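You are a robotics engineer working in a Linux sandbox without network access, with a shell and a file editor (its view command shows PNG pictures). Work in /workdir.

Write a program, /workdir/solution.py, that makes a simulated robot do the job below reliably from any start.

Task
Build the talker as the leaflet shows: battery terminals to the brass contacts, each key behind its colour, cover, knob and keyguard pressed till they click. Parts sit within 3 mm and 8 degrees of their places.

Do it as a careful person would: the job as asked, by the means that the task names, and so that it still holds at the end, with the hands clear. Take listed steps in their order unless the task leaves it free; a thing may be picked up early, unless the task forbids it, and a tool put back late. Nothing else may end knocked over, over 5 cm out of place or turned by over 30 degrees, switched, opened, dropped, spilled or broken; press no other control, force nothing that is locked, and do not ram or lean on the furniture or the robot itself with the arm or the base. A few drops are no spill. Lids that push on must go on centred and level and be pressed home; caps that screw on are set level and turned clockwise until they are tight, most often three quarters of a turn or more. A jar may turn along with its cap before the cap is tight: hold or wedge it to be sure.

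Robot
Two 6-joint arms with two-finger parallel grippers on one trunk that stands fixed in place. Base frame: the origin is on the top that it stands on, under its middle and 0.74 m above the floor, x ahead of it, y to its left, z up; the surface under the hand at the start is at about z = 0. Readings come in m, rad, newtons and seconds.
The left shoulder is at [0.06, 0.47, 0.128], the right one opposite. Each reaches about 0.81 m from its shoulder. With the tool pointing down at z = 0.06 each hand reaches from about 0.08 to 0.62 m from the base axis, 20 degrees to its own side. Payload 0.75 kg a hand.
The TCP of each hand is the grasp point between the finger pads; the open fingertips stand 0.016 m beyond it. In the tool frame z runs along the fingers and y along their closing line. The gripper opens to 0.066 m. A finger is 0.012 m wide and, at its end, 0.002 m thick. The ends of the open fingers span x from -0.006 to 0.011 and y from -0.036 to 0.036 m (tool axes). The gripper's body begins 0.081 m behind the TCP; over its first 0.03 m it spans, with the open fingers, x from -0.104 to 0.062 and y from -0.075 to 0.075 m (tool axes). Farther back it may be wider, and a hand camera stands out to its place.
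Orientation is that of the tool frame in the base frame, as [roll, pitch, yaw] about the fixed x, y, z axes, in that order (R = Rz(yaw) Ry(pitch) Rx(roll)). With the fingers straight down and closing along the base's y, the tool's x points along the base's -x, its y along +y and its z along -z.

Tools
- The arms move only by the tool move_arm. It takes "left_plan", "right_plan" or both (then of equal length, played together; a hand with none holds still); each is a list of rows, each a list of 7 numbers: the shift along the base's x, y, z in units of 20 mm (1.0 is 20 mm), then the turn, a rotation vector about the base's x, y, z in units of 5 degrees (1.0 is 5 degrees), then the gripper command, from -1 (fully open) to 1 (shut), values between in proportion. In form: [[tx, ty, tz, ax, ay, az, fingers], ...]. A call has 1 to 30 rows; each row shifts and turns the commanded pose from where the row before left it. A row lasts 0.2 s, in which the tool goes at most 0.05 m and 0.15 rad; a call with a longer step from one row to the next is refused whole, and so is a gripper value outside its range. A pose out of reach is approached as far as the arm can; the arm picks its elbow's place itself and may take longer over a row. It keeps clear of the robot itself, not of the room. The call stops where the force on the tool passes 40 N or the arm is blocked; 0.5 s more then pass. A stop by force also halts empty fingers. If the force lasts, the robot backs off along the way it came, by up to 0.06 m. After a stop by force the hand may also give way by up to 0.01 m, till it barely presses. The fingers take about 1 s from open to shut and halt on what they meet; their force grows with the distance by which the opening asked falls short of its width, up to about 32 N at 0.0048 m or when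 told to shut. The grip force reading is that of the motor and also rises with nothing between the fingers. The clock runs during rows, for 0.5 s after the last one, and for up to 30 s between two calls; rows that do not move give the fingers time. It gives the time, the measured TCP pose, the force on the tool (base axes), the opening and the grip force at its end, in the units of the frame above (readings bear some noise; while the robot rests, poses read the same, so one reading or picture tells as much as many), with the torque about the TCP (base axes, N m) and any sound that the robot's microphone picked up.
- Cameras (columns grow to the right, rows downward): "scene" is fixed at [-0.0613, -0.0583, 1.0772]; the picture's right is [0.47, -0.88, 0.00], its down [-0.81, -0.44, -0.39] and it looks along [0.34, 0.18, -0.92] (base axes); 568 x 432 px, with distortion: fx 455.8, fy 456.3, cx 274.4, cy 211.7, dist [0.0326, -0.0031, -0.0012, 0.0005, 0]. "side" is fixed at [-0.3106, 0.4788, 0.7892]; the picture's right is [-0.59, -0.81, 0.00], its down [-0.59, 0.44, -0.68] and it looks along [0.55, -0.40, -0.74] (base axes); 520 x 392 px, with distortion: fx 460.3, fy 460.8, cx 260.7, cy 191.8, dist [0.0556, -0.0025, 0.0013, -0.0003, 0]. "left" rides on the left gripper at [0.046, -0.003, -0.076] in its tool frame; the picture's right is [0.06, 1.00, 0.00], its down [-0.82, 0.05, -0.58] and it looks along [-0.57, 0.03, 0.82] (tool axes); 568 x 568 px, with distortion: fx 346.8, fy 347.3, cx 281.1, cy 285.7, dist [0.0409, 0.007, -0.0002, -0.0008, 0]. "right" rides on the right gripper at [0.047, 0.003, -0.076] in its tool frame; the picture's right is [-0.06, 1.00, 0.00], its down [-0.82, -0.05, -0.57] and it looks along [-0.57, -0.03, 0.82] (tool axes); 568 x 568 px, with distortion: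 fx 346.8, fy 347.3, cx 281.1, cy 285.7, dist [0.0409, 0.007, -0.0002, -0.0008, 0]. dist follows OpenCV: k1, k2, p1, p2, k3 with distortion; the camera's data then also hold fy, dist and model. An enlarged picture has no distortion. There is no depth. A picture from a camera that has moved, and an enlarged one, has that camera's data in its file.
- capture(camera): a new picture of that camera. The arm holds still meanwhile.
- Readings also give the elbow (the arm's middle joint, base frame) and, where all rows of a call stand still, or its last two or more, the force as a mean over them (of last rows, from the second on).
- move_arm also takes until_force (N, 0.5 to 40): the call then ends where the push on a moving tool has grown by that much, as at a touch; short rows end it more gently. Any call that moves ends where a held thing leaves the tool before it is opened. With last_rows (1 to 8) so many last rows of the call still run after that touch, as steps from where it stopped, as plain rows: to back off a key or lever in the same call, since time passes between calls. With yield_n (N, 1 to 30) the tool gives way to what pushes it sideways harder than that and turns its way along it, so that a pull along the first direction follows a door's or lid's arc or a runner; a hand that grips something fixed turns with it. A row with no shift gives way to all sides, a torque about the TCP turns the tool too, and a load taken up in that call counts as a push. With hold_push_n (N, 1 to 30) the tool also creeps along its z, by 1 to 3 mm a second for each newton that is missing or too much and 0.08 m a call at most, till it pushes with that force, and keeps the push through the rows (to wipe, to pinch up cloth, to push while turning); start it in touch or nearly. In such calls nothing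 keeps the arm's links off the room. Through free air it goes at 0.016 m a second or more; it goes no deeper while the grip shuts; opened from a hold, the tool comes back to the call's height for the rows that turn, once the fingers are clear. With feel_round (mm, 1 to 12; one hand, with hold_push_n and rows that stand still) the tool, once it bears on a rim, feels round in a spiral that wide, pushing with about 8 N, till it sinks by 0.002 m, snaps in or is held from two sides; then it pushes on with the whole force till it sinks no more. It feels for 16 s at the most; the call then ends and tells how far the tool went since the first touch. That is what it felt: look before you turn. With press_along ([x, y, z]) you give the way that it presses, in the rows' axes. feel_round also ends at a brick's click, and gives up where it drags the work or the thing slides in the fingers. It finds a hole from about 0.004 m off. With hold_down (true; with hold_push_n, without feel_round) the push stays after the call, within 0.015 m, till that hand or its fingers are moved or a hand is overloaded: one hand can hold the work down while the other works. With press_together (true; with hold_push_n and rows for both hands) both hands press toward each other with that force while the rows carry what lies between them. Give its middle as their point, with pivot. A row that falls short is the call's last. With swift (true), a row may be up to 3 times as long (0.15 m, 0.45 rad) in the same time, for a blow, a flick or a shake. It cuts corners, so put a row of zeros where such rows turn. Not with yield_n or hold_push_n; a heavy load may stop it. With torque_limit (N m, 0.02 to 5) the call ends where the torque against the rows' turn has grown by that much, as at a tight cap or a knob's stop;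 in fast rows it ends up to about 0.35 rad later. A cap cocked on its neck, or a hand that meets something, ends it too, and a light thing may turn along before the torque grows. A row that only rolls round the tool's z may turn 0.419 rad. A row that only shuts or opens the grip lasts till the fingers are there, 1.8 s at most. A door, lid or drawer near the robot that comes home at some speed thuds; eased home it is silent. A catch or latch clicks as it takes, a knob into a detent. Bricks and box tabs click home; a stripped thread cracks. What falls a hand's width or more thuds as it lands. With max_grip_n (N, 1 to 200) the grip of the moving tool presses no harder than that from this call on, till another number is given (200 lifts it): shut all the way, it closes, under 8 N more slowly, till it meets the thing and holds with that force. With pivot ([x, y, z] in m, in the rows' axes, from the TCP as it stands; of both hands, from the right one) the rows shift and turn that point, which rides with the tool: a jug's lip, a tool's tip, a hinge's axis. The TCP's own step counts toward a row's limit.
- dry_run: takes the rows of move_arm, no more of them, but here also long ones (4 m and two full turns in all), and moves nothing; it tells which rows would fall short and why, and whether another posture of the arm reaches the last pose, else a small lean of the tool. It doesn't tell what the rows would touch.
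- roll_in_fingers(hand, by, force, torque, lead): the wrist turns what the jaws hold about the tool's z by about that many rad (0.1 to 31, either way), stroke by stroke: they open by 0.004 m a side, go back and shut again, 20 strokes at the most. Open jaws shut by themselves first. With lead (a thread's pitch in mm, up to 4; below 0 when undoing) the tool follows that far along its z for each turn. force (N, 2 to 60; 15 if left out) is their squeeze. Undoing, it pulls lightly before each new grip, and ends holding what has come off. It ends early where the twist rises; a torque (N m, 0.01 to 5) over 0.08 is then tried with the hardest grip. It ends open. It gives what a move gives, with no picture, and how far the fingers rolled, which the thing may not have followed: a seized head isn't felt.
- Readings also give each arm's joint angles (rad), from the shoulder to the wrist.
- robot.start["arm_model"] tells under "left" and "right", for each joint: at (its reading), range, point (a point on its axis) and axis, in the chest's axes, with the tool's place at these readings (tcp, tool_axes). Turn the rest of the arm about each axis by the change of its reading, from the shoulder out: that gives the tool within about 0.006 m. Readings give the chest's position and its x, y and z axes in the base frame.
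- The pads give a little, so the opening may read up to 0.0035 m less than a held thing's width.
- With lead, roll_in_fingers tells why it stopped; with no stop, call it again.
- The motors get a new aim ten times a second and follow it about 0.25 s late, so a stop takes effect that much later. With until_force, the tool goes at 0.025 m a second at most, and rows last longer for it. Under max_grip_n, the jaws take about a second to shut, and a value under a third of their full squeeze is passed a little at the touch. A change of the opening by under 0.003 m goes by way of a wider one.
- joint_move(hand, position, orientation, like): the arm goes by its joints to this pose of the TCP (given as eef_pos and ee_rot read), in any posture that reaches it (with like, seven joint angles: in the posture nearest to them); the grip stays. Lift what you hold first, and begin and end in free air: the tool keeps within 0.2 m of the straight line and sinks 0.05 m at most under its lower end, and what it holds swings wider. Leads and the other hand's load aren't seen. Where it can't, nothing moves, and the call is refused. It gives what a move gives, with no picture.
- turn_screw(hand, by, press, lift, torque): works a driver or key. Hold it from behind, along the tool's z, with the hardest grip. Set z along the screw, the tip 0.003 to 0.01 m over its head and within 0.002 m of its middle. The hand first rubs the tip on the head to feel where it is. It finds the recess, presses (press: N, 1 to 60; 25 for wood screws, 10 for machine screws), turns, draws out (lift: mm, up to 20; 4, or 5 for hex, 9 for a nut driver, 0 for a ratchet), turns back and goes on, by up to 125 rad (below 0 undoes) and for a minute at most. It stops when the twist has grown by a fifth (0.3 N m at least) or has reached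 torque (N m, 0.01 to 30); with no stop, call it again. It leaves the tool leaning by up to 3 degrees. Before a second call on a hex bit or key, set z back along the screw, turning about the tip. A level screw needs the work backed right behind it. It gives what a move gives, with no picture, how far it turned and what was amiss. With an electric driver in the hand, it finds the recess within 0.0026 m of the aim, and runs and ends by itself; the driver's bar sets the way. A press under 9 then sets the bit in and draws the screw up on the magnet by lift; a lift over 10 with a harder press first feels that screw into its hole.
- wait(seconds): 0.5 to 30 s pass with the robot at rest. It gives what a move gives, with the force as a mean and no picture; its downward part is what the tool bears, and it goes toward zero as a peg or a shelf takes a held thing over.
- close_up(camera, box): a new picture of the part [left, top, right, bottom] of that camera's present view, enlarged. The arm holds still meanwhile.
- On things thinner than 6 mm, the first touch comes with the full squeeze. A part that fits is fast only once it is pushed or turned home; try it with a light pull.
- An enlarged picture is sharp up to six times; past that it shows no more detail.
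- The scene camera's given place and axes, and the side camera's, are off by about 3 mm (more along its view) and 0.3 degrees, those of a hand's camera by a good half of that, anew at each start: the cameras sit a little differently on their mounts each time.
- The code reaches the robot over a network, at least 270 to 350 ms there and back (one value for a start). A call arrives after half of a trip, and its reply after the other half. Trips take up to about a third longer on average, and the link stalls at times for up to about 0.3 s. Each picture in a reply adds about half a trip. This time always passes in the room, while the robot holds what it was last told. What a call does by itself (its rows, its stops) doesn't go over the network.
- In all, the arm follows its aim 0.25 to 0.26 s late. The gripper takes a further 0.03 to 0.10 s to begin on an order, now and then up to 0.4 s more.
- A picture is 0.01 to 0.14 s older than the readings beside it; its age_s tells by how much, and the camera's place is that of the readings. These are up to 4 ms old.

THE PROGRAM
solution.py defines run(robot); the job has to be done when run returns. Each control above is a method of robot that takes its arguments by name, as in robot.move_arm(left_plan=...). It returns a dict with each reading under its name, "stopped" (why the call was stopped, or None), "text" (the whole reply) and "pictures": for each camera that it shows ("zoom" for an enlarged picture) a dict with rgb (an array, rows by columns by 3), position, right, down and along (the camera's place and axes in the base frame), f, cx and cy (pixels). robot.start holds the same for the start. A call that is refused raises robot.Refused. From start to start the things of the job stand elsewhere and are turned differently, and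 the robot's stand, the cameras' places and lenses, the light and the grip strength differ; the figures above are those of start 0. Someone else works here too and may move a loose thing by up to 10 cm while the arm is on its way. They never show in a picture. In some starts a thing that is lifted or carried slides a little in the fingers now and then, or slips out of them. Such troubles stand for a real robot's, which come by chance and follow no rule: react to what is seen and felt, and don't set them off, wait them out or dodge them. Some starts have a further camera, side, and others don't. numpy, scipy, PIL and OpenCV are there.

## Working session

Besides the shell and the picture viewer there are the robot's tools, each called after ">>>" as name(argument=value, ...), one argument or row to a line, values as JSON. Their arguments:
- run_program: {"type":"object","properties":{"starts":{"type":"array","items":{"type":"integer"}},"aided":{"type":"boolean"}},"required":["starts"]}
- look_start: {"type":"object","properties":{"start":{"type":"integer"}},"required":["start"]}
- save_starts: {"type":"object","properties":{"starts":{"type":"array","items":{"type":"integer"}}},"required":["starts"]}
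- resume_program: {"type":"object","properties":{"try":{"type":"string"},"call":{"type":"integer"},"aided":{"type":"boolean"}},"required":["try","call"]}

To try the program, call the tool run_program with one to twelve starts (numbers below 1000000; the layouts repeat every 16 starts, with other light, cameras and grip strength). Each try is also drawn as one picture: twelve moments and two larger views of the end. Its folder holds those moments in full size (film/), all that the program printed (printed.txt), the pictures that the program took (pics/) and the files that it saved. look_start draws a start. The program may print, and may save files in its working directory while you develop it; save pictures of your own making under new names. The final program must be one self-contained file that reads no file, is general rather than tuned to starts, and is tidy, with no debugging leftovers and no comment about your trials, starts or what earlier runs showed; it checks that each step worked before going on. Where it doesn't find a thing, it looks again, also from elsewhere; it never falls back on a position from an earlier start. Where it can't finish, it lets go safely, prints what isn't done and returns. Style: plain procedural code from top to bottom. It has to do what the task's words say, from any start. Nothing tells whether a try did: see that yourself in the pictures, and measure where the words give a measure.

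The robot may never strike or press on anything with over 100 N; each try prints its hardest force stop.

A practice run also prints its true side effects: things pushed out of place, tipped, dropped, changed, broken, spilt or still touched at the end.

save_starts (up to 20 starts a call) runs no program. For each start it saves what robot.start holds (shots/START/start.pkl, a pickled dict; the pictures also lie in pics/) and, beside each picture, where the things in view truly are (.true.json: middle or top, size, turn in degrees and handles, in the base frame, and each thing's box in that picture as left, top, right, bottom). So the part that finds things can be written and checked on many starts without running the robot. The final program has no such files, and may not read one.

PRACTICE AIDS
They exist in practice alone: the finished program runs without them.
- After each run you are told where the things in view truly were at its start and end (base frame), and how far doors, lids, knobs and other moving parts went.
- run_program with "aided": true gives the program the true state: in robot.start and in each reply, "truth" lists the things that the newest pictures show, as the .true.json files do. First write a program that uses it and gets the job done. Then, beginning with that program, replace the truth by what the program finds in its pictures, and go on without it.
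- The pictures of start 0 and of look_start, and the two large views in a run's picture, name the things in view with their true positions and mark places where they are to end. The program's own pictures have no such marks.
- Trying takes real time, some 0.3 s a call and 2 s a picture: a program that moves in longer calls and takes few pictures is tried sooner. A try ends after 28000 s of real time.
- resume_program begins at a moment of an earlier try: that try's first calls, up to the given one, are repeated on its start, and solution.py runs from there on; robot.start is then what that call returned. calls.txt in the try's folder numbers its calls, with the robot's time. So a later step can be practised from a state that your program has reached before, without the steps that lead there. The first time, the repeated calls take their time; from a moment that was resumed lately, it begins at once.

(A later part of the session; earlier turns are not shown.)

View /workdir/pics/m.png

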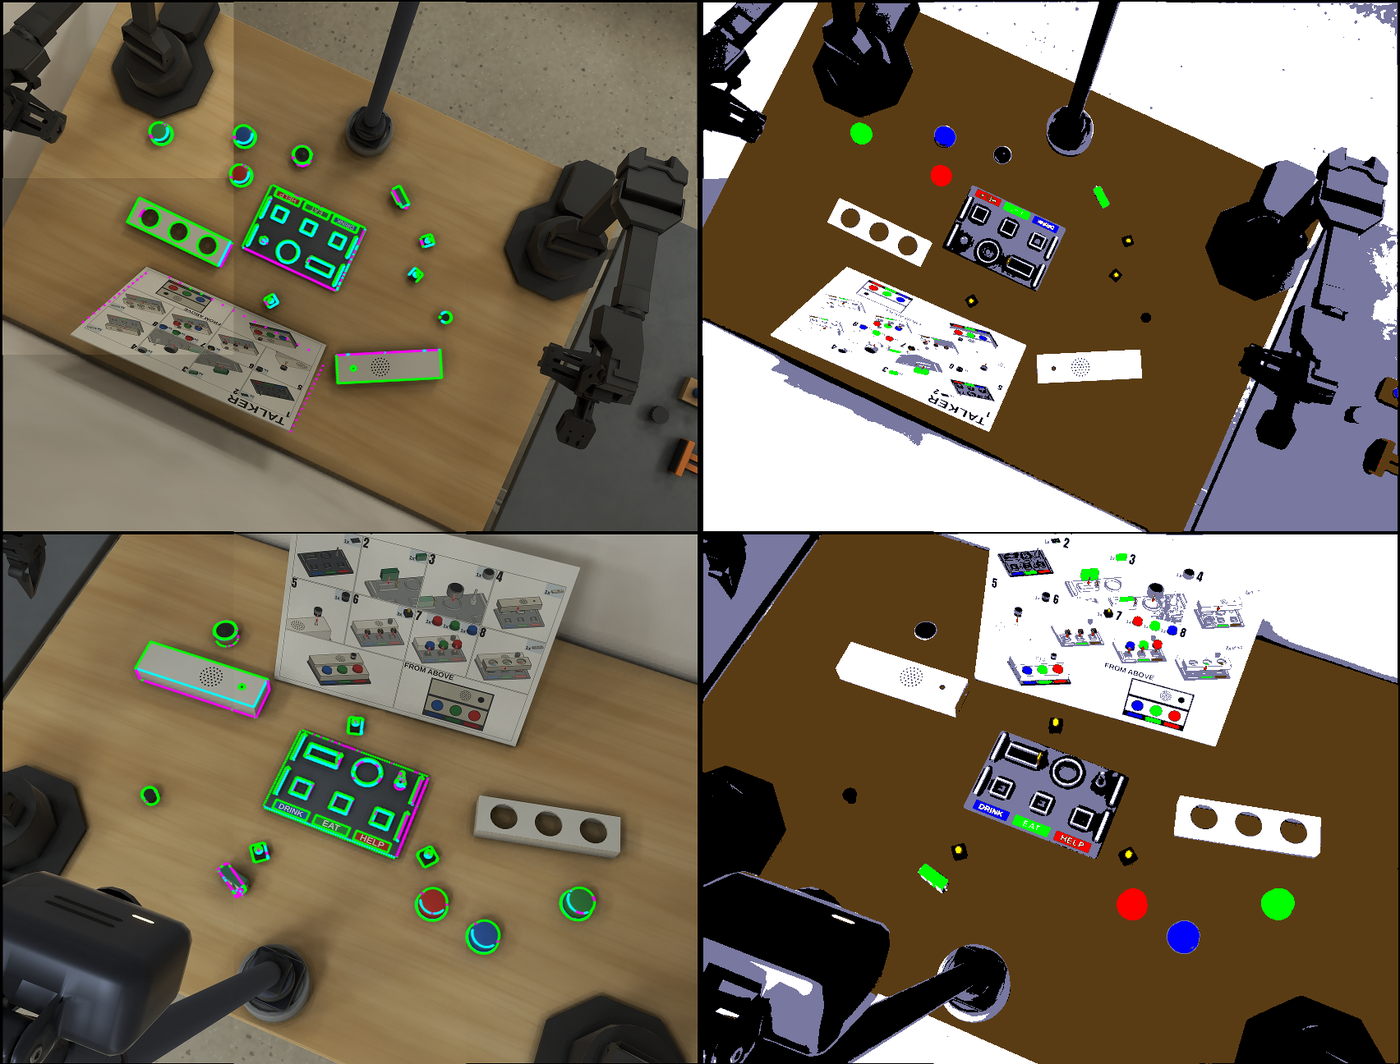

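```bash
cd /workdir && ls && wc -l src/*.py && cat src/a_geometry.py src/b_models.py
```

```text
ba.py
ba2.py
exp2.py
exp3.py
exp4.py
exp5.py
fits5.pkl
fits5b.pkl
lib.py
mont.py
old_b_models.py
ortho.py
pics
runs
shots
solution.py
src
start0
t1.py
t2.py
t3.py
t4.py
t5.py
t6.py
t7.py
  176 src/a_geometry.py
   97 src/b_models.py
  189 src/c_vision.py
  149 src/c_vision2.py
   42 src/d_kinematics.py
  653 total
"""Builds the talker: battery, speaker, cover, knob, switches, keys and keyguard.

Every part and the base have a model made of boxes and cylinders. The models' edges are
fitted to the pictures: the fixed cameras tell where things lie, and a hand's camera tells
where the held part is with respect to its seat. Poses are 4 x 4 matrices, lengths metres.
"""
import cv2
import numpy as np
from scipy.spatial import ConvexHull
from scipy.spatial.transform import Rotation

MM = 0.001
DEG = np.pi / 180
UP = np.array([0.0, 0.0, 1.0])


# ---------------------------------------------------------------- poses

def make_pose(position=(0, 0, 0), turn=(0, 0, 0)):
    pose = np.eye(4)
    pose[:3, :3] = cv2.Rodrigues(np.array(turn, float))[0]
    pose[:3, 3] = position
    return pose


def flat_pose(x, y, z=0.0, yaw=0.0):
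    return make_pose((x, y, z), (0, 0, yaw))


def inverse(pose):
    back = np.eye(4)
    back[:3, :3] = pose[:3, :3].T
    back[:3, 3] = -pose[:3, :3].T @ pose[:3, 3]
    return back


def carry(pose, points):
    return np.asarray(points) @ pose[:3, :3].T + pose[:3, 3]


def nudged(pose, step):
    """The pose shifted by step[:3] and turned about its own origin by step[3:]."""
    moved = make_pose(turn=step[3:]) @ pose
    moved[:3, 3] = pose[:3, 3] + step[:3]
    return moved


def raised(pose, height):
    return make_pose((0, 0, height)) @ pose


def gap(start, end):
    """The step that `nudged` needs to take one pose to the other."""
    turn = Rotation.from_matrix(end[:3, :3] @ start[:3, :3].T).as_rotvec()
    return np.r_[end[:3, 3] - start[:3, 3], turn]


def yaw_of(pose):
    return np.arctan2(pose[1, 0], pose[0, 0])


def tilt_of(pose):
    return np.arccos(np.clip(pose[2, 2], -1, 1))


def wrap(angle, period=2 * np.pi):
    return (angle + period / 2) % period - period / 2


def unit(vectors):
    return vectors / np.maximum(np.linalg.norm(vectors, axis=-1, keepdims=True), 1e-12)


# ---------------------------------------------------------------- solids
# A solid is convex but for upright bores. Each row of its "edges" holds a point on an edge,
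# the normals of the two faces that meet there and the radius that the edge is rounded with.

def ring_edges(x, y, z, radius, outward, upward, bevel, spacing):
    count = max(16, int(2 * np.pi * radius / spacing))
    rows = []
    for angle in np.arange(count) * 2 * np.pi / count:
        c, s = np.cos(angle), np.sin(angle)
        rows.append([x + radius * c, y + radius * s, z, outward * c, outward * s, 0, 0, 0, upward, bevel])
    return rows


def box(middle, size, heights, colour, bevel=0.0, bores=(), spacing=2.5):
    """An upright box, given in millimetres; bores are (x, y, diameter)."""
    centre = np.array([*middle, np.mean(heights)]) * MM
    half = np.array([*size, heights[1] - heights[0]]) * MM / 2
    axes, edges = np.eye(3), []
    for a, b, c in ((0, 1, 2), (1, 0, 2), (2, 0, 1)):
        reach = half[a] - (bevel + 1.0) * MM
        if reach <= 0:
            continue
        for sb in (-1, 1) if half[b] > 0.1 * MM else (1,):
            for sc in (-1, 1) if half[c] > 0.1 * MM else (1,):
                for along in np.linspace(-reach, reach, int(2 * reach / (spacing * MM)) + 2):
                    point = centre + along * axes[a] + sb * half[b] * axes[b] + sc * half[c] * axes[c]
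                    edges.append([*point, *(sb * axes[b]), *(sc * axes[c]), bevel * MM])
    bores = [(x * MM, y * MM, d * MM / 2) for x, y, d in bores]
    for x, y, radius in bores:
        edges += ring_edges(x, y, heights[1] * MM, radius, -1, 1, 0, spacing * MM)
        edges += ring_edges(x, y, heights[0] * MM, radius, -1, -1, 0, spacing * MM)
    return {"normals": np.r_[axes, -axes], "limits": np.r_[centre + half, half - centre], "round": None,
            "bores": bores, "colour": np.array(colour, float), "edges": np.array(edges)}


def cylinder(middle, diameter, heights, colour, bevel=0.0, bore=0.0, spacing=2.5):
    """An upright cylinder or tube, given in millimetres."""
    x, y, radius = middle[0] * MM, middle[1] * MM, diameter * MM / 2
    low, high = heights[0] * MM, heights[1] * MM
    edges = []
    for z, upward in ((high, 1), (low, -1)) if high - low > 0.2 * MM else ((high, 1),):
        edges += ring_edges(x, y, z, radius, 1, upward, bevel * MM, spacing * MM)
        if bore:
            edges += ring_edges(x, y, z, bore * MM / 2, -1, upward, bevel * MM, spacing * MM)
    return {"normals": np.array([UP, -UP]), "limits": np.array([high, -low]), "round": (x, y, radius),
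            "bores": [(x, y, bore * MM / 2)] if bore else [], "colour": np.array(colour, float),
            "edges": np.array(edges)}


def hull(corners, colour=(np.nan,) * 3, lines=()):
    """A convex shape given by its corners in millimetres; `lines` are the pairs of corners to be fitted.

    Without a colour it only hides what lies behind it.
    """
    corners = np.array(corners, float) * MM
    planes = np.unique(ConvexHull(corners).equations.round(9), axis=0)
    edges = []
    for a, b in lines:
        faces = planes[np.argsort(np.abs(planes[:, :3] @ (corners[a] + corners[b]) / 2 + planes[:, 3]))[:2], :3]
        edges += [[*(corners[a] + share * (corners[b] - corners[a])), *faces.ravel(), 0]
                  for share in np.linspace(0.1, 0.9, 14)]
    return {"normals": planes[:, :3], "limits": -planes[:, 3], "round": None, "bores": [],
            "colour": np.array(colour, float), "edges": np.array(edges).reshape(-1, 10)}


def cross_circle(origin, rays, circle):
    """Where rays enter and leave an endless upright cylinder."""
    offset = origin[:2] - circle[:2]
    a = np.maximum((rays[:, :2] ** 2).sum(1), 1e-12)
    b = rays[:, :2] @ offset
    square = b * b - a * (offset @ offset - circle[2] ** 2)
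    root = np.sqrt(np.maximum(square, 0))
    return np.where(square > 0, (-b - root) / a, np.inf), np.where(square > 0, (root - b) / a, -np.inf)


def cast_rays(bodies, origin, rays):
    """Distance and expected colour along unit rays, for bodies given as (solids, pose)."""
    depth = np.full(len(rays), np.inf)
    colour = np.tile(np.array(WOOD, float), (len(rays), 1))
    for solids, pose in bodies:
        start, ways = carry(inverse(pose), origin), rays @ pose[:3, :3]
        for solid in solids:
            rate = ways @ solid["normals"].T
            rate[np.abs(rate) < 1e-12] = 1e-12
            reach = (solid["limits"] - solid["normals"] @ start) / rate
            entries = np.where(rate < 0, reach, -np.inf)
            enter, leave = entries.max(1), np.where(rate > 0, reach, np.inf).min(1)
            lit = solid["normals"][entries.argmax(1)] @ pose[2, :3] > 0.7
            if solid["round"]:
                first, last = cross_circle(start, ways, solid["round"])
                lit &= enter > first
                enter, leave = np.maximum(enter, first), np.minimum(leave, last)
            for bore in solid["bores"]:
                first, last = cross_circle(start, ways, bore)
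                inside = (first < enter) & (enter < last)
                lit &= ~inside
                enter = np.where(inside, last, enter)
            hit = (enter < leave) & (leave > 0) & (enter < depth)
            depth[hit] = enter[hit]
            colour[hit] = solid["colour"] * np.where(lit[hit], 1.0, SIDE_SHADE)[:, None]
    return depth, colour


# ---------------------------------------------------------------- the kit
# Each thing's origin is the middle of its underside. The base's x runs from the labels to the
# back and its y from the red label to the blue one; a long part's x runs along it.

WOOD = (185, 145, 90)
SLATE, GREY, WHITE, BLACK = (80, 80, 82), (175, 172, 165), (205, 195, 180), (42, 40, 38)
STEEL, BRASS, YELLOW, TEAL = (150, 140, 128), (185, 130, 30), (225, 170, 35), (50, 125, 85)
HOLLOW = (85, 65, 40)
KEY_COLOURS = {"blue": (50, 95, 170), "green": (55, 140, 65), "red": (195, 50, 42)}
SIDE_SHADE = 0.7

FLOOR = 6.0
FRONT_ROW, BACK_ROW = -23.8, 42.3
KEY_PLACES = {"blue": 68.0, "green": 0.0, "red": -68.0}
BATTERY_Y, SPEAKER_Y, SHAFT_Y = 58.0, -18.0, -74.0


def frame(x, y, size, wall, top):
    walls = []
    for sign in (-1, 1):
        walls.append(box((x + sign * (size[0] - wall) / 2, y), (wall, size[1]), (FLOOR, top), GREY, 1.0))
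        walls.append(box((x, y + sign * (size[1] - wall) / 2), (size[0], wall), (FLOOR, top), GREY, 1.0))
    return walls


def base_solids():
    solids = [box((0, 0), (149.8, 223.5), (0, FLOOR), SLATE, 2.8, spacing=4)]
    for colour, y in KEY_PLACES.items():
        solids.append(box((-63.7, y), (15.7, 57.0), (FLOOR, FLOOR + 0.1), KEY_COLOURS[colour]))
        solids += frame(FRONT_ROW, y, (28.8, 28.8), 2.8, 11.9)
    solids += frame(BACK_ROW, BATTERY_Y, (24.9, 55.7), 3.0, 13.4)
    solids.append(box((BACK_ROW, 30.8), (13.0, 3.5), (13.4, 29.2), BRASS, 0.8))
    solids.append(cylinder((BACK_ROW, SPEAKER_Y), 47.4, (FLOOR, 11.3), GREY, 1.0, 41.0))
    for diameter, heights in ((16, (FLOOR, 17.1)), (9, (17.1, 35.6)), (6, (35.6, 50.0))):
        solids.append(cylinder((BACK_ROW, SHAFT_Y), diameter, heights, STEEL, 0.5))
    return solids + [box((x, y), (50.6, 6.0), (FLOOR - 2, 12.2), GREY, 1.7)
                     for x in (FRONT_ROW, BACK_ROW) for y in (-101.6, 101.6)]


def battery_solids():
    solids = [box((0, 0), (45.0, 17.5), (0, 26.5), TEAL, 1.0, spacing=1.5)]
    solids += [box((16.0, y), (11.0, 0.1), (1.5, 25.0), WHITE, spacing=6) for y in (-8.8, 8.8)]
    return solids + [box((24.2, 0), (3.4, 7.0), (z - 3.5, z + 3.5), STEEL, 1.5) for z in (6.9, 19.6)]


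def make_kind(solids, size, tint, symmetry, width=0.0, depth=0.0):
    """`symmetry` is the turn that leaves a thing looking the same, in degrees; 0 for a round one.

    The fingers take it across `width` with their tips `depth` above its underside.
    """
    return {"solids": solids, "size": np.array(size) * MM, "tint": tint, "symmetry": symmetry * DEG,
            "width": width * MM, "tips": depth * MM}


KINDS = {
    "base": make_kind(base_solids(), (150, 224, 6), "slate", 360),
    "leaflet": make_kind([hull([(x, y, z) for x in (-210, 210) for y, z in ((-96, 0), (45, 265), (96, 0))],
                               WHITE, ((0, 3), (0, 1), (3, 4)))], (420, 192, 0), "white", 360),
    "battery": make_kind(battery_solids(), (45, 17.5, 26.5), "green", 360, 17.5, 10.5),
    "speaker": make_kind([cylinder((0, 0), 40.0, (0, 20), STEEL, 0.3, spacing=3),
                          cylinder((0, 0), 37.3, (20, 20.1), BLACK, spacing=1.2)], (40, 40, 20), "black", 0, 40, 8),
    "cover": make_kind([box((0, 0), (216, 58), (0, 34), WHITE, 0.3),
                        cylinder((74, 0), 9.0, (34, 34.1), BLACK, spacing=1)], (216, 58, 34), "white", 360, 58, 16),
    "knob": make_kind([cylinder((0, 0), 21.0, (0, 9), BLACK, 0.3, spacing=1),
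                       cylinder((0, 0), 22.3, (9, 19), BLACK, 0.3, spacing=0.7)], (22, 22, 19), "black", 0, 22, 6),
    "switch": make_kind([box((0, 0), (22, 22), (0, 16.5), BLACK, 0.9, spacing=1.2),
                         cylinder((0, 0), 9.15, (16.5, 26), YELLOW, 1.0, spacing=0.8)], (22, 22, 16.5), "black", 90, 22, 7.5),
    "keyguard": make_kind([box((0, 0), (216, 58), (0, 28), WHITE, 0.3)] +
                          [cylinder((x, 0), 42.0, (28, 28.1), HOLLOW) for x in KEY_PLACES.values()],
                          (216, 58, 28), "white", 180, 58, 18),
}
KINDS.update({f"{name} key": make_kind([cylinder((0, 0), 46.0, (0, 2.5), colour, 0.5, spacing=1.5),
                                        cylinder((0, 0), 39.6, (0.5, 26), colour, 2.6, spacing=1.5)],
                                       (43, 43, 26), name, 0, 39.6, 11) for name, colour in KEY_COLOURS.items()})


# ---------------------------------------------------------------- the gripper

FULL_OPENING = 66 * MM
FINGERTIP = np.array([3.5, 0, 16]) * MM


def taper(*sections):
    """The corners of a shape whose sections are given as (z, span in x, span in y)."""
    return np.array([(x, y, z) for z, xs, ys in sections for x in xs for y in ys], float)


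FINGER_END = taper((16, (-0.9, 9.1), (0, 1.7)), (-10, (-8.1, 14.5), (1.45, 11.9)))
FINGER_SHADES = (taper((17, (-2, 10), (-0.8, 3)), (-70, (-30, 24), (0.5, 39))),
                 taper((-49, (-40, 24), (8, 75)), (-95, (-60, 24), (8, 75))))
FINGERS = {side: [hull(corners * (1, side, 1)) for corners in FINGER_SHADES] for side in (-1, 1)}


def finger_bodies(tool, opening):
    return [(solids, tool @ make_pose((0, side * opening / 2, 0))) for side, solids in FINGERS.items()]
```

```bash
cd /workdir && cat src/c_vision.py src/c_vision2.py src/d_kinematics.py
```

```text
# ---------------------------------------------------------------- fitting models to pictures

def make_view(picture):
    """A picture without distortion, with its camera's pose and lens."""
    pose = np.eye(4)
    axes = np.array([picture["right"], picture["down"], picture["along"]], float).T
    pose[:3, :3] = Rotation.from_matrix(axes).as_matrix()
    pose[:3, 3] = picture["position"]
    f, centre = picture["f"], np.array([picture["cx"], picture["cy"]])
    image = np.asarray(picture["rgb"], np.float32)
    if picture.get("dist") is not None:
        lens = np.array([[f, 0, centre[0]], [0, picture.get("fy", f), centre[1]], [0, 0, 1]])
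        plain = np.array([[f, 0, centre[0]], [0, f, centre[1]], [0, 0, 1]])
        maps = cv2.initUndistortRectifyMap(lens, np.array(picture["dist"], float), None, plain,
                                           image.shape[1::-1], cv2.CV_32FC1)
        image = cv2.remap(image, *maps, cv2.INTER_CUBIC, borderMode=cv2.BORDER_REPLICATE)
    return {"image": image, "pose": pose, "f": f, "centre": centre}


def to_pixels(view, points):
    seen = carry(inverse(view["pose"]), points)
    return view["centre"] + view["f"] * seen[..., :2] / np.maximum(seen[..., 2:], 1e-4)


def to_rays(view, pixels):
    flat = (np.asarray(pixels, float) - view["centre"]) / view["f"]
    return unit(np.concatenate([flat, np.ones_like(flat[..., :1])], -1)) @ view["pose"][:3, :3].T


def on_level(view, pixels, height):
    """Where the pixels' rays meet the level plane at that height."""
    rays, eye = to_rays(view, pixels), view["pose"][:3, 3]
    return eye + rays * (height - eye[2]) / np.minimum(rays[..., 2:], -1e-3)


def in_picture(view, pixels, margin=4):
    size = np.array(view["image"].shape[1::-1])
    return ((pixels > margin) & (pixels < size - 1 - margin)).all(-1)


def sample(image, pixels):
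    pixels = np.asarray(pixels, np.float32)
    return cv2.remap(image, pixels[..., 0], pixels[..., 1], cv2.INTER_LINEAR, borderMode=cv2.BORDER_REPLICATE)


def flank_edges(solid, eye):
    """The two lines along which a cylinder's side turns away from the eye."""
    x, y, radius = solid["round"]
    high, low = solid["limits"] * (1, -1)
    offset = eye[:2] - (x, y)
    margin = solid["edges"][0, 9] + 0.7 * MM
    if np.linalg.norm(offset) <= radius or high - low < 2 * margin + MM:
        return np.zeros((0, 10))
    rows = []
    for sign in (-1, 1):
        angle = np.arctan2(offset[1], offset[0]) + sign * np.arccos(radius / np.linalg.norm(offset))
        faces = [f(angle + side) for side in (-0.1, 0.1) for f in (np.cos, np.sin, np.zeros_like)]
        for z in np.arange(low + margin, high - margin, 1.5 * MM):
            rows.append([x + radius * np.cos(angle), y + radius * np.sin(angle), z, *faces, 0])
    return np.array(rows)


def edge_points(solids, eye):
    """A body's edge rows, where each rounded edge appears from the eye, and how crisp it is (0: turned away)."""
    rows = np.concatenate([s["edges"] for s in solids] + [flank_edges(s, eye) for s in solids if s["round"]])
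    corner, first, second, bevel = rows[:, :3], rows[:, 3:6], rows[:, 6:9], rows[:, 9:]
    sight = unit(eye - corner)
    facing = np.stack([(first * sight).sum(1), (second * sight).sum(1)], 1)
    outline = facing.min(1) <= 0
    grazing = unit(first * np.abs(facing[:, 1:]) + second * np.abs(facing[:, :1]))
    points = corner + bevel * (np.where(outline[:, None], grazing, unit(first + second)) - first - second)
    crisp = np.where(outline | (bevel[:, 0] == 0), 1.0, 0.15) * (facing.max(1) > 0)
    return rows, points, crisp


def visible_edges(view, solids, pose, others):
    """The points of a body's edges that the view should show, with the change of colour across them."""
    eye = carry(inverse(pose), view["pose"][:3, 3])
    rows, points, crisp = edge_points(solids, eye)
    keep = (crisp > 0) & in_picture(view, to_pixels(view, carry(pose, points)), 12)
    rows, points, crisp = rows[keep], points[keep], crisp[keep]
    corner, tangents = rows[:, :3], unit(np.cross(rows[:, 3:6], rows[:, 6:9]))
    pixels = to_pixels(view, carry(pose, corner))
    along = to_pixels(view, carry(pose, corner + 0.1 * MM * tangents)) - pixels
    across = unit(along)[:, ::-1] * (1, -1)
    distance = np.linalg.norm(eye - corner, axis=1)
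    beside = np.concatenate([pixels - 1.5 * across, pixels + 1.5 * across, pixels])
    depth, colour = cast_rays([(solids, pose)] + others, view["pose"][:3, 3], to_rays(view, beside))
    depth, colour = depth.reshape(3, -1), colour.reshape(3, -1, 3)
    change = np.nan_to_num(colour[1] - colour[0])
    keep = (depth[2] > distance - 0.4 * MM) & (depth[:2].min(0) > distance * (1 - 8 / view["f"]) - 2 * MM)
    keep &= np.linalg.norm(change, axis=1) > 25
    keep &= np.linalg.norm(along, axis=1) > 0.02 * MM * view["f"] / distance
    in_shadow = (rows[:, 8] < -0.5) & (depth[:2].max(0) < distance + 3 * MM)
    crisp = np.where(in_shadow, 0.15, crisp)
    return {"points": points[keep], "across": across[keep], "change": change[keep], "crisp": crisp[keep]}


def edge_strength(slopes, change):
    """How well measured colour slopes agree with the expected changes of colour."""
    agreeing = (slopes * unit(change)).sum(-1)
    return np.maximum(agreeing, 0) ** 2 / (np.linalg.norm(slopes, axis=-1) + 1e-3)


def find_edges(view, edges, pose, reach):
    """For each edge point: how many pixels off the picture's edge lies, and how strong it is."""
    pixels = to_pixels(view, carry(pose, edges["points"]))
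    steps = np.arange(-reach - 1.5, reach + 1.6, 0.5)
    sideways = edges["across"][:, ::-1] * (1, -1)
    lines = pixels[:, None] + steps[None, :, None] * edges["across"][:, None]
    profile = np.mean([sample(view["image"], lines + k * sideways[:, None]) for k in (-1.5, 0, 1.5)], 0)
    slopes = (profile[:, 4:] + profile[:, 3:-1] - profile[:, 1:-3] - profile[:, :-4]) / 3
    strength, steps = edge_strength(slopes, edges["change"][:, None]), steps[3:-3]
    before, middle, after = strength[:, :-2], strength[:, 1:-1], strength[:, 2:]
    peaks = np.where((middle >= before) & (middle > after), middle, 0)
    rows, best = np.arange(len(pixels)), (peaks / (1 + (steps / reach) ** 2)).argmax(1)
    a, b, c = before[rows, best], middle[rows, best], after[rows, best]
    offsets = steps[best] + 0.25 * np.clip((a - c) / np.minimum(a - 2 * b + c, -1e-6), -1, 1)
    return offsets, peaks[rows, best]


def edge_slopes(view, edges, pose):
    """How many pixels each edge point moves across its edge for a step of the body's pose."""
    places = carry(pose, edges["points"])
    seen = carry(inverse(view["pose"]), places)
    across = edges["across"]
    pull = np.c_[across, -(across * seen[:, :2]).sum(1) / seen[:, 2]] * view["f"] / seen[:, 2:]
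    pull = pull @ view["pose"][:3, :3].T
    return np.c_[pull, np.cross(places - pose[:3, 3], pull)]


def fit_pose(view, solids, pose, others, spread, reaches=(8, 5, 3, 2), expected=None):
    """Moves a body onto its edges in the view. `spread` tells how far it may lie from `expected`.

    Gives the pose, the share of edge points that match, their number and the pose's uncertainty.
    """
    expected = pose if expected is None else expected
    spread = np.asarray(spread, float)
    stiffness = np.diag(spread ** -2) if spread.ndim == 1 else np.linalg.inv(spread)
    for reach in reaches:
        edges = visible_edges(view, solids, pose, others)
        if len(edges["points"]) < 8:
            return {"pose": pose, "match": 0.0, "count": 0, "variance": np.linalg.inv(stiffness)}
        offsets, strength = find_edges(view, edges, pose, reach)
        slopes = edge_slopes(view, edges, pose)
        trust = np.clip(strength / 12, 0, 1) ** 2 * edges["crisp"]
        step, pull = np.zeros(6), stiffness @ gap(pose, expected)
        for width in np.geomspace(reach, max(0.2 * reach, 0.6), 6):
            weights = trust / (1 + ((offsets - slopes @ step) / width) ** 2) ** 2
            normal = slopes.T @ (slopes * weights[:, None]) + stiffness
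            step = np.linalg.solve(normal, slopes.T @ (weights * offsets) + pull)
        pose = nudged(pose, step)
    matched = (np.abs(offsets - slopes @ step) < 1.2) & (strength > 3)
    return {"pose": pose, "match": edges["crisp"] @ matched / edges["crisp"].sum(), "count": int(matched.sum()),
            "variance": np.linalg.inv(normal)}


def best_shift(view, edges, pose, reach, blur):
    """The shift of a body's picture, up to `reach` pixels, that lays its edges best on those seen."""
    if ("slopes", blur) not in view:
        smooth = cv2.GaussianBlur(view["image"], (0, 0), blur)
        view["slopes", blur] = [cv2.Sobel(smooth, cv2.CV_32F, *order, scale=blur / 8) for order in ((1, 0), (0, 1))]
    chosen = np.flatnonzero(edges["crisp"] > 0.5)
    chosen = chosen[::len(chosen) // 250 + 1]
    if len(chosen) < 6:
        return 0.0, np.zeros(2)
    steps = np.arange(-np.ceil(reach / blur), np.ceil(reach / blur) + 1) * blur
    shifts = np.stack(np.meshgrid(steps, steps), -1).reshape(-1, 2)
    pixels = to_pixels(view, carry(pose, edges["points"][chosen])) + shifts[:, None]
    across = edges["across"][chosen].astype(np.float32)
    slopes = sum(sample(image, pixels) * across[:, k:k + 1] for k, image in enumerate(view["slopes", blur]))
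    strength = edge_strength(slopes, edges["change"][chosen].astype(np.float32)) * in_picture(view, pixels, 0)
    scores = (strength / (strength + 15)).mean(1)
    return scores.max(), shifts[scores.argmax()]


def search_pose(view, solids, guesses, others, reach, blur):
    """Slides each guessed pose over its level and gives the one that suits the view best."""
    best_score, best_pose = -1.0, guesses[0]
    for pose in guesses:
        edges = visible_edges(view, solids, pose, others)
        score, shift = best_shift(view, edges, pose, reach, blur)
        if score > max(best_score, 0):
            middle = carry(pose, edges["points"].mean(0))
            moved = on_level(view, to_pixels(view, middle) + shift, middle[2])
            best_score, best_pose = score, make_pose(moved - middle) @ pose
    return best_pose


# ---------------------------------------------------------------- finding things on the table

TABLE = np.array([[-0.08, -0.64], [0.76, 0.64]])
CELL = 2 * MM


def tints_of(colours):
    """Which plain colours these are, once the table's wood reads as WOOD."""
    r, g, b = np.moveaxis(np.asarray(colours) + 4.0, -1, 0)
    light, neutral = (r + g + b) / 3, (b > 0.66 * r) & (b < 1.4 * r) & (g < 1.25 * r)
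    return {"red": (r > 1.9 * g) & (r > 1.9 * b), "green": (g > 1.12 * r) & (g > 1.12 * b) & (g > 45),
            "blue": (b > 1.5 * r) & (b > 1.2 * g) & (b > 55), "yellow": (b < 0.42 * g) & (r < 1.6 * g) & (g > 100) & (r > g),
            "black": (light < 68) & (b > 0.56 * r) & (b < 1.5 * r) & (g < 1.3 * r),
            "slate": neutral & (light > 45) & (light < 125), "white": neutral & (light > 125)}


def balance(view):
    """Scales a view's colours so that the table reads as WOOD, and sorts its pixels by tint."""
    if "tints" not in view:
        few = view["image"][::5, ::5].reshape(-1, 3)
        r, g, b = few.T
        wooden = (r > 1.02 * g) & (r < 1.6 * g) & (b > 0.42 * g) & (b < 0.78 * g) & (g > 45)
        gains = np.array(WOOD) / np.median(few[wooden], 0) if wooden.sum() > 200 else np.ones(3)
        view["colours"] = cv2.GaussianBlur(view["image"], (0, 0), 0.8) * gains.astype(np.float32)
        view["tints"] = tints_of(view["colours"])
    return view["tints"]


def likely_places(view, kind, others, area, count):
    """The poses in the area at which a patch of the kind's colour and size lies, the likeliest first."""
    tints, size = balance(view), kind["size"]
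    patch = tints[kind["tint"]] | tints["yellow"] if kind is KINDS["switch"] else tints[kind["tint"]]
    margin = size[:2].max() / 2 + 10 * MM
    xs, ys = (np.arange(low - margin, high + margin, CELL) for low, high in area.T)
    grid = np.stack([*np.meshgrid(xs, ys, indexing="ij"), np.full((len(xs), len(ys)), 0.7 * size[2])], -1)
    pixels = to_pixels(view, grid)
    plan = sample(patch.astype(np.float32), pixels) * in_picture(view, pixels)
    steps = np.arange(-int(margin / CELL), int(margin / CELL) + 1) * CELL
    dx, dy = np.meshgrid(steps, steps, indexing="ij")
    yaws = np.arange(0, np.pi, 7.5 * DEG) if size[0] != size[1] else np.zeros(1)
    scores = []
    for yaw in yaws:
        outside = np.maximum(np.abs(dx * np.cos(yaw) + dy * np.sin(yaw)) - size[0] / 2,
                             np.abs(dy * np.cos(yaw) - dx * np.sin(yaw)) - size[1] / 2)
        if len(yaws) == 1:
            outside = np.hypot(dx, dy) - size[0] / 2
        inner, outer = outside < -MM, (outside > 4 * MM) & (outside < 10 * MM)
        scores.append(cv2.filter2D(plan, -1, (inner / inner.sum() - outer / outer.sum()).astype(np.float32)))
    turn, scores = np.argmax(scores, 0), np.max(scores, 0)
    scores[~((grid[..., :2] > area[0]) & (grid[..., :2] < area[1])).all(-1)] = 0
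    places = []
    while len(places) < count and scores.max() > 0.25:
        at = np.unravel_index(scores.argmax(), scores.shape)
        places.append(flat_pose(*grid[at][:2], 0, yaws[turn[at]]))
        scores[np.linalg.norm(grid - grid[at], axis=-1) < 0.75 * size[:2].max()] = 0
    return places


def pixels_around(view, kind, pose):
    """An even spread of pixels over the place that a thing takes in the view."""
    corners = to_pixels(view, carry(pose, np.concatenate([solid["edges"][:, :3] for solid in kind["solids"]])))
    low = np.maximum(corners.min(0) - 6, 3)
    high = np.maximum(np.minimum(corners.max(0) + 6, np.array(view["image"].shape[1::-1]) - 4), low + 1)
    step = max(1.0, np.sqrt(np.prod(high - low) / 9000))
    return np.stack(np.meshgrid(*(np.arange(a, b, step) for a, b in zip(low, high))), -1).reshape(-1, 2)


def expected_colours(view, kind, pose, others, pixels):
    """The colours that these pixels should have, and which of them show the thing itself."""
    eye, rays = view["pose"][:3, 3], to_rays(view, pixels)
    depth, colours = cast_rays([(kind["solids"], pose)], eye, rays)
    hidden = cast_rays(others, eye, rays)[0] < depth
    colours[hidden] = np.nan
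    return colours, np.isfinite(depth) & ~hidden


def colour_match(view, kind, pose, others):
    """The share of a thing's upper faces that has the right tint; of several tints, the worst."""
    balance(view)
    pixels = pixels_around(view, kind, pose)
    colours, shown = expected_colours(view, kind, pose, others, pixels)
    seen, shares = tints_of(sample(view["colours"], pixels[None])[0]), []
    for colour in {tuple(solid["colour"]) for solid in kind["solids"]}:
        chosen = shown & (colours == colour).all(1)
        names = [name for name in (kind["tint"], "yellow") if tints_of(colour)[name] and colour != BRASS]
        if chosen.sum() > 12 and names:
            shares.append(seen[names[0]][chosen].mean() - 4 * (kind is KINDS["knob"]) * seen["yellow"][chosen].mean())
        elif chosen.sum() > 12 and colour == HOLLOW:
            shares.append(min(1.0, 1.5 * (1 - seen["white"][chosen].mean())))
    return min(shares, default=0.0)


def right_way_round(view, kind, pose, others):
    """From -1 to 1: how much better the view suits this pose than the same one turned end for end."""
    balance(view)
    turned = pose @ flat_pose(0, 0, 0, np.pi)
    pixels = np.concatenate([pixels_around(view, kind, p) for p in (pose, turned)])
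    options = [expected_colours(view, kind, p, others, pixels)[0] for p in (pose, turned)]
    tint = kind["tint"] if kind is not KINDS["base"] else "red"
    this, other = (tints_of(colours)[tint] for colours in options)
    telling = (this != other) & np.isfinite(options[0] + options[1]).all(1)
    if not telling.any():
        return 0.0
    seen = tints_of(sample(view["colours"], pixels[None, telling])[0])[tint]
    return (2.0 * (seen == this[telling]) - 1).sum() / (telling.sum() + 15)


def find_things(view, name, others, area=TABLE, count=4, slack=1.0):
    """The things of a kind that stand in an area of the table, the best match first.

    `slack` scales how far the view's own height and tilt may be off.
    """
    kind, found = KINDS[name], []
    spread = np.array([10 * MM, 10 * MM, slack * MM, 0.3 * slack * DEG, 0.3 * slack * DEG, 10 * DEG])
    turns = {90: np.arange(0, 90, 15), 180: (-4, 4), 360: (-4, 4, 176, 184)}.get(round(kind["symmetry"] / DEG), (0,))
    if name == "battery":
        turns = np.arange(-24, 25, 8)
    for place in likely_places(view, kind, others, area, count):
        scale = view["f"] / np.linalg.norm(place[:3, 3] - view["pose"][:3, 3])
        reach = scale * (6 * MM + 0.08 * kind["size"].max()) * (3 if name == "leaflet" else 1)
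        guesses = [place @ flat_pose(0, 0, 0, turn * DEG) for turn in turns]
        blur = max(1, round(reach / 8))
        pose = search_pose(view, kind["solids"], guesses, others, reach, blur)
        fit = fit_pose(view, kind["solids"], pose, others, spread, (2 + 3 * blur, 2 + 2 * blur, 2 + blur, 3, 2))
        fit["sense"] = 1.0
        if name in ("battery", "cover") and fit["match"] > 0.3:
            fit["sense"] = right_way_round(view, kind, fit["pose"], others)
            if fit["sense"] < 0:
                turned = fit["pose"] @ flat_pose(0, 0, 0, np.pi)
                fit = {**fit_pose(view, kind["solids"], turned, others, spread, (4, 3, 2)), "sense": -fit["sense"]}
        fit["colour"] = colour_match(view, kind, fit["pose"], others) if fit["count"] > 12 else 0.0
        found.append(fit)
    return sorted(found, key=lambda fit: -fit["match"] - fit["colour"])


def join_tiles(picture, tiles, zoom):
    """One large view from enlarged parts of a fixed camera's picture."""
    view = make_view(picture)
    size = np.array(view["image"].shape[1::-1]) * zoom
    view.update(f=view["f"] * zoom, centre=(view["centre"] + 0.5) * zoom - 0.5,
                image=np.zeros((size[1], size[0], 3), np.float32))
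    for tile in tiles:
        scale = view["f"] / tile["f"]
        shift = view["centre"] - scale * np.array([tile["cx"], tile["cy"]])
        cv2.warpAffine(np.asarray(tile["rgb"], np.float32), np.c_[scale * np.eye(2), shift], tuple(map(int, size)),
                       view["image"], cv2.INTER_LINEAR, cv2.BORDER_TRANSPARENT)
    return view


# ---------------------------------------------------------------- the arms' geometry

JOINTS = [0, 1, 3, 4, 5, 6]


def read_chain(start, hand):
    model = start["arm_model"][hand]
    chest = make_pose(start["chest position"])
    chest[:3, :3] = Rotation.from_matrix(np.array(start["chest axes"]).T).as_matrix()
    tool = make_pose(model["tcp"])
    tool[:3, :3] = Rotation.from_matrix(np.array(model["tool_axes"]).T).as_matrix()
    return {"at": np.array(model["at"])[JOINTS], "range": np.array(model["range"])[JOINTS],
            "points": carry(chest, model["point"])[JOINTS], "tool": chest @ tool,
            "axes": unit(np.array(model["axis"])[JOINTS] @ chest[:3, :3].T)}


def forward(chain, angles):
    """The tool's pose at these joint angles, its rate with each of them, and where the joints lie."""
    moved, points, axes = np.eye(4), [], []
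    for point, axis, turn in zip(chain["points"], chain["axes"], angles - chain["at"]):
        points.append(carry(moved, point))
        axes.append(moved[:3, :3] @ axis)
        joint = make_pose(turn=axis * turn)
        joint[:3, 3] = point - joint[:3, :3] @ point
        moved = moved @ joint
    tool, points, axes = moved @ chain["tool"], np.array(points), np.array(axes)
    return tool, np.r_[np.cross(axes, tool[:3, 3] - points).T, axes.T], points


def joint_angles(chain, pose, near):
    """The joint angles next to `near` that give the pose, or None."""
    angles = np.array(near, float)
    for _ in range(40):
        tool, rates, _ = forward(chain, angles)
        miss = gap(tool, pose)
        if np.abs(miss).max() < 1e-6:
            return angles
        step = np.linalg.solve(rates.T @ rates + 1e-6 * np.eye(6), rates.T @ miss)
        angles += step / max(1.0, np.abs(step).max() / 0.3)
    return None
```

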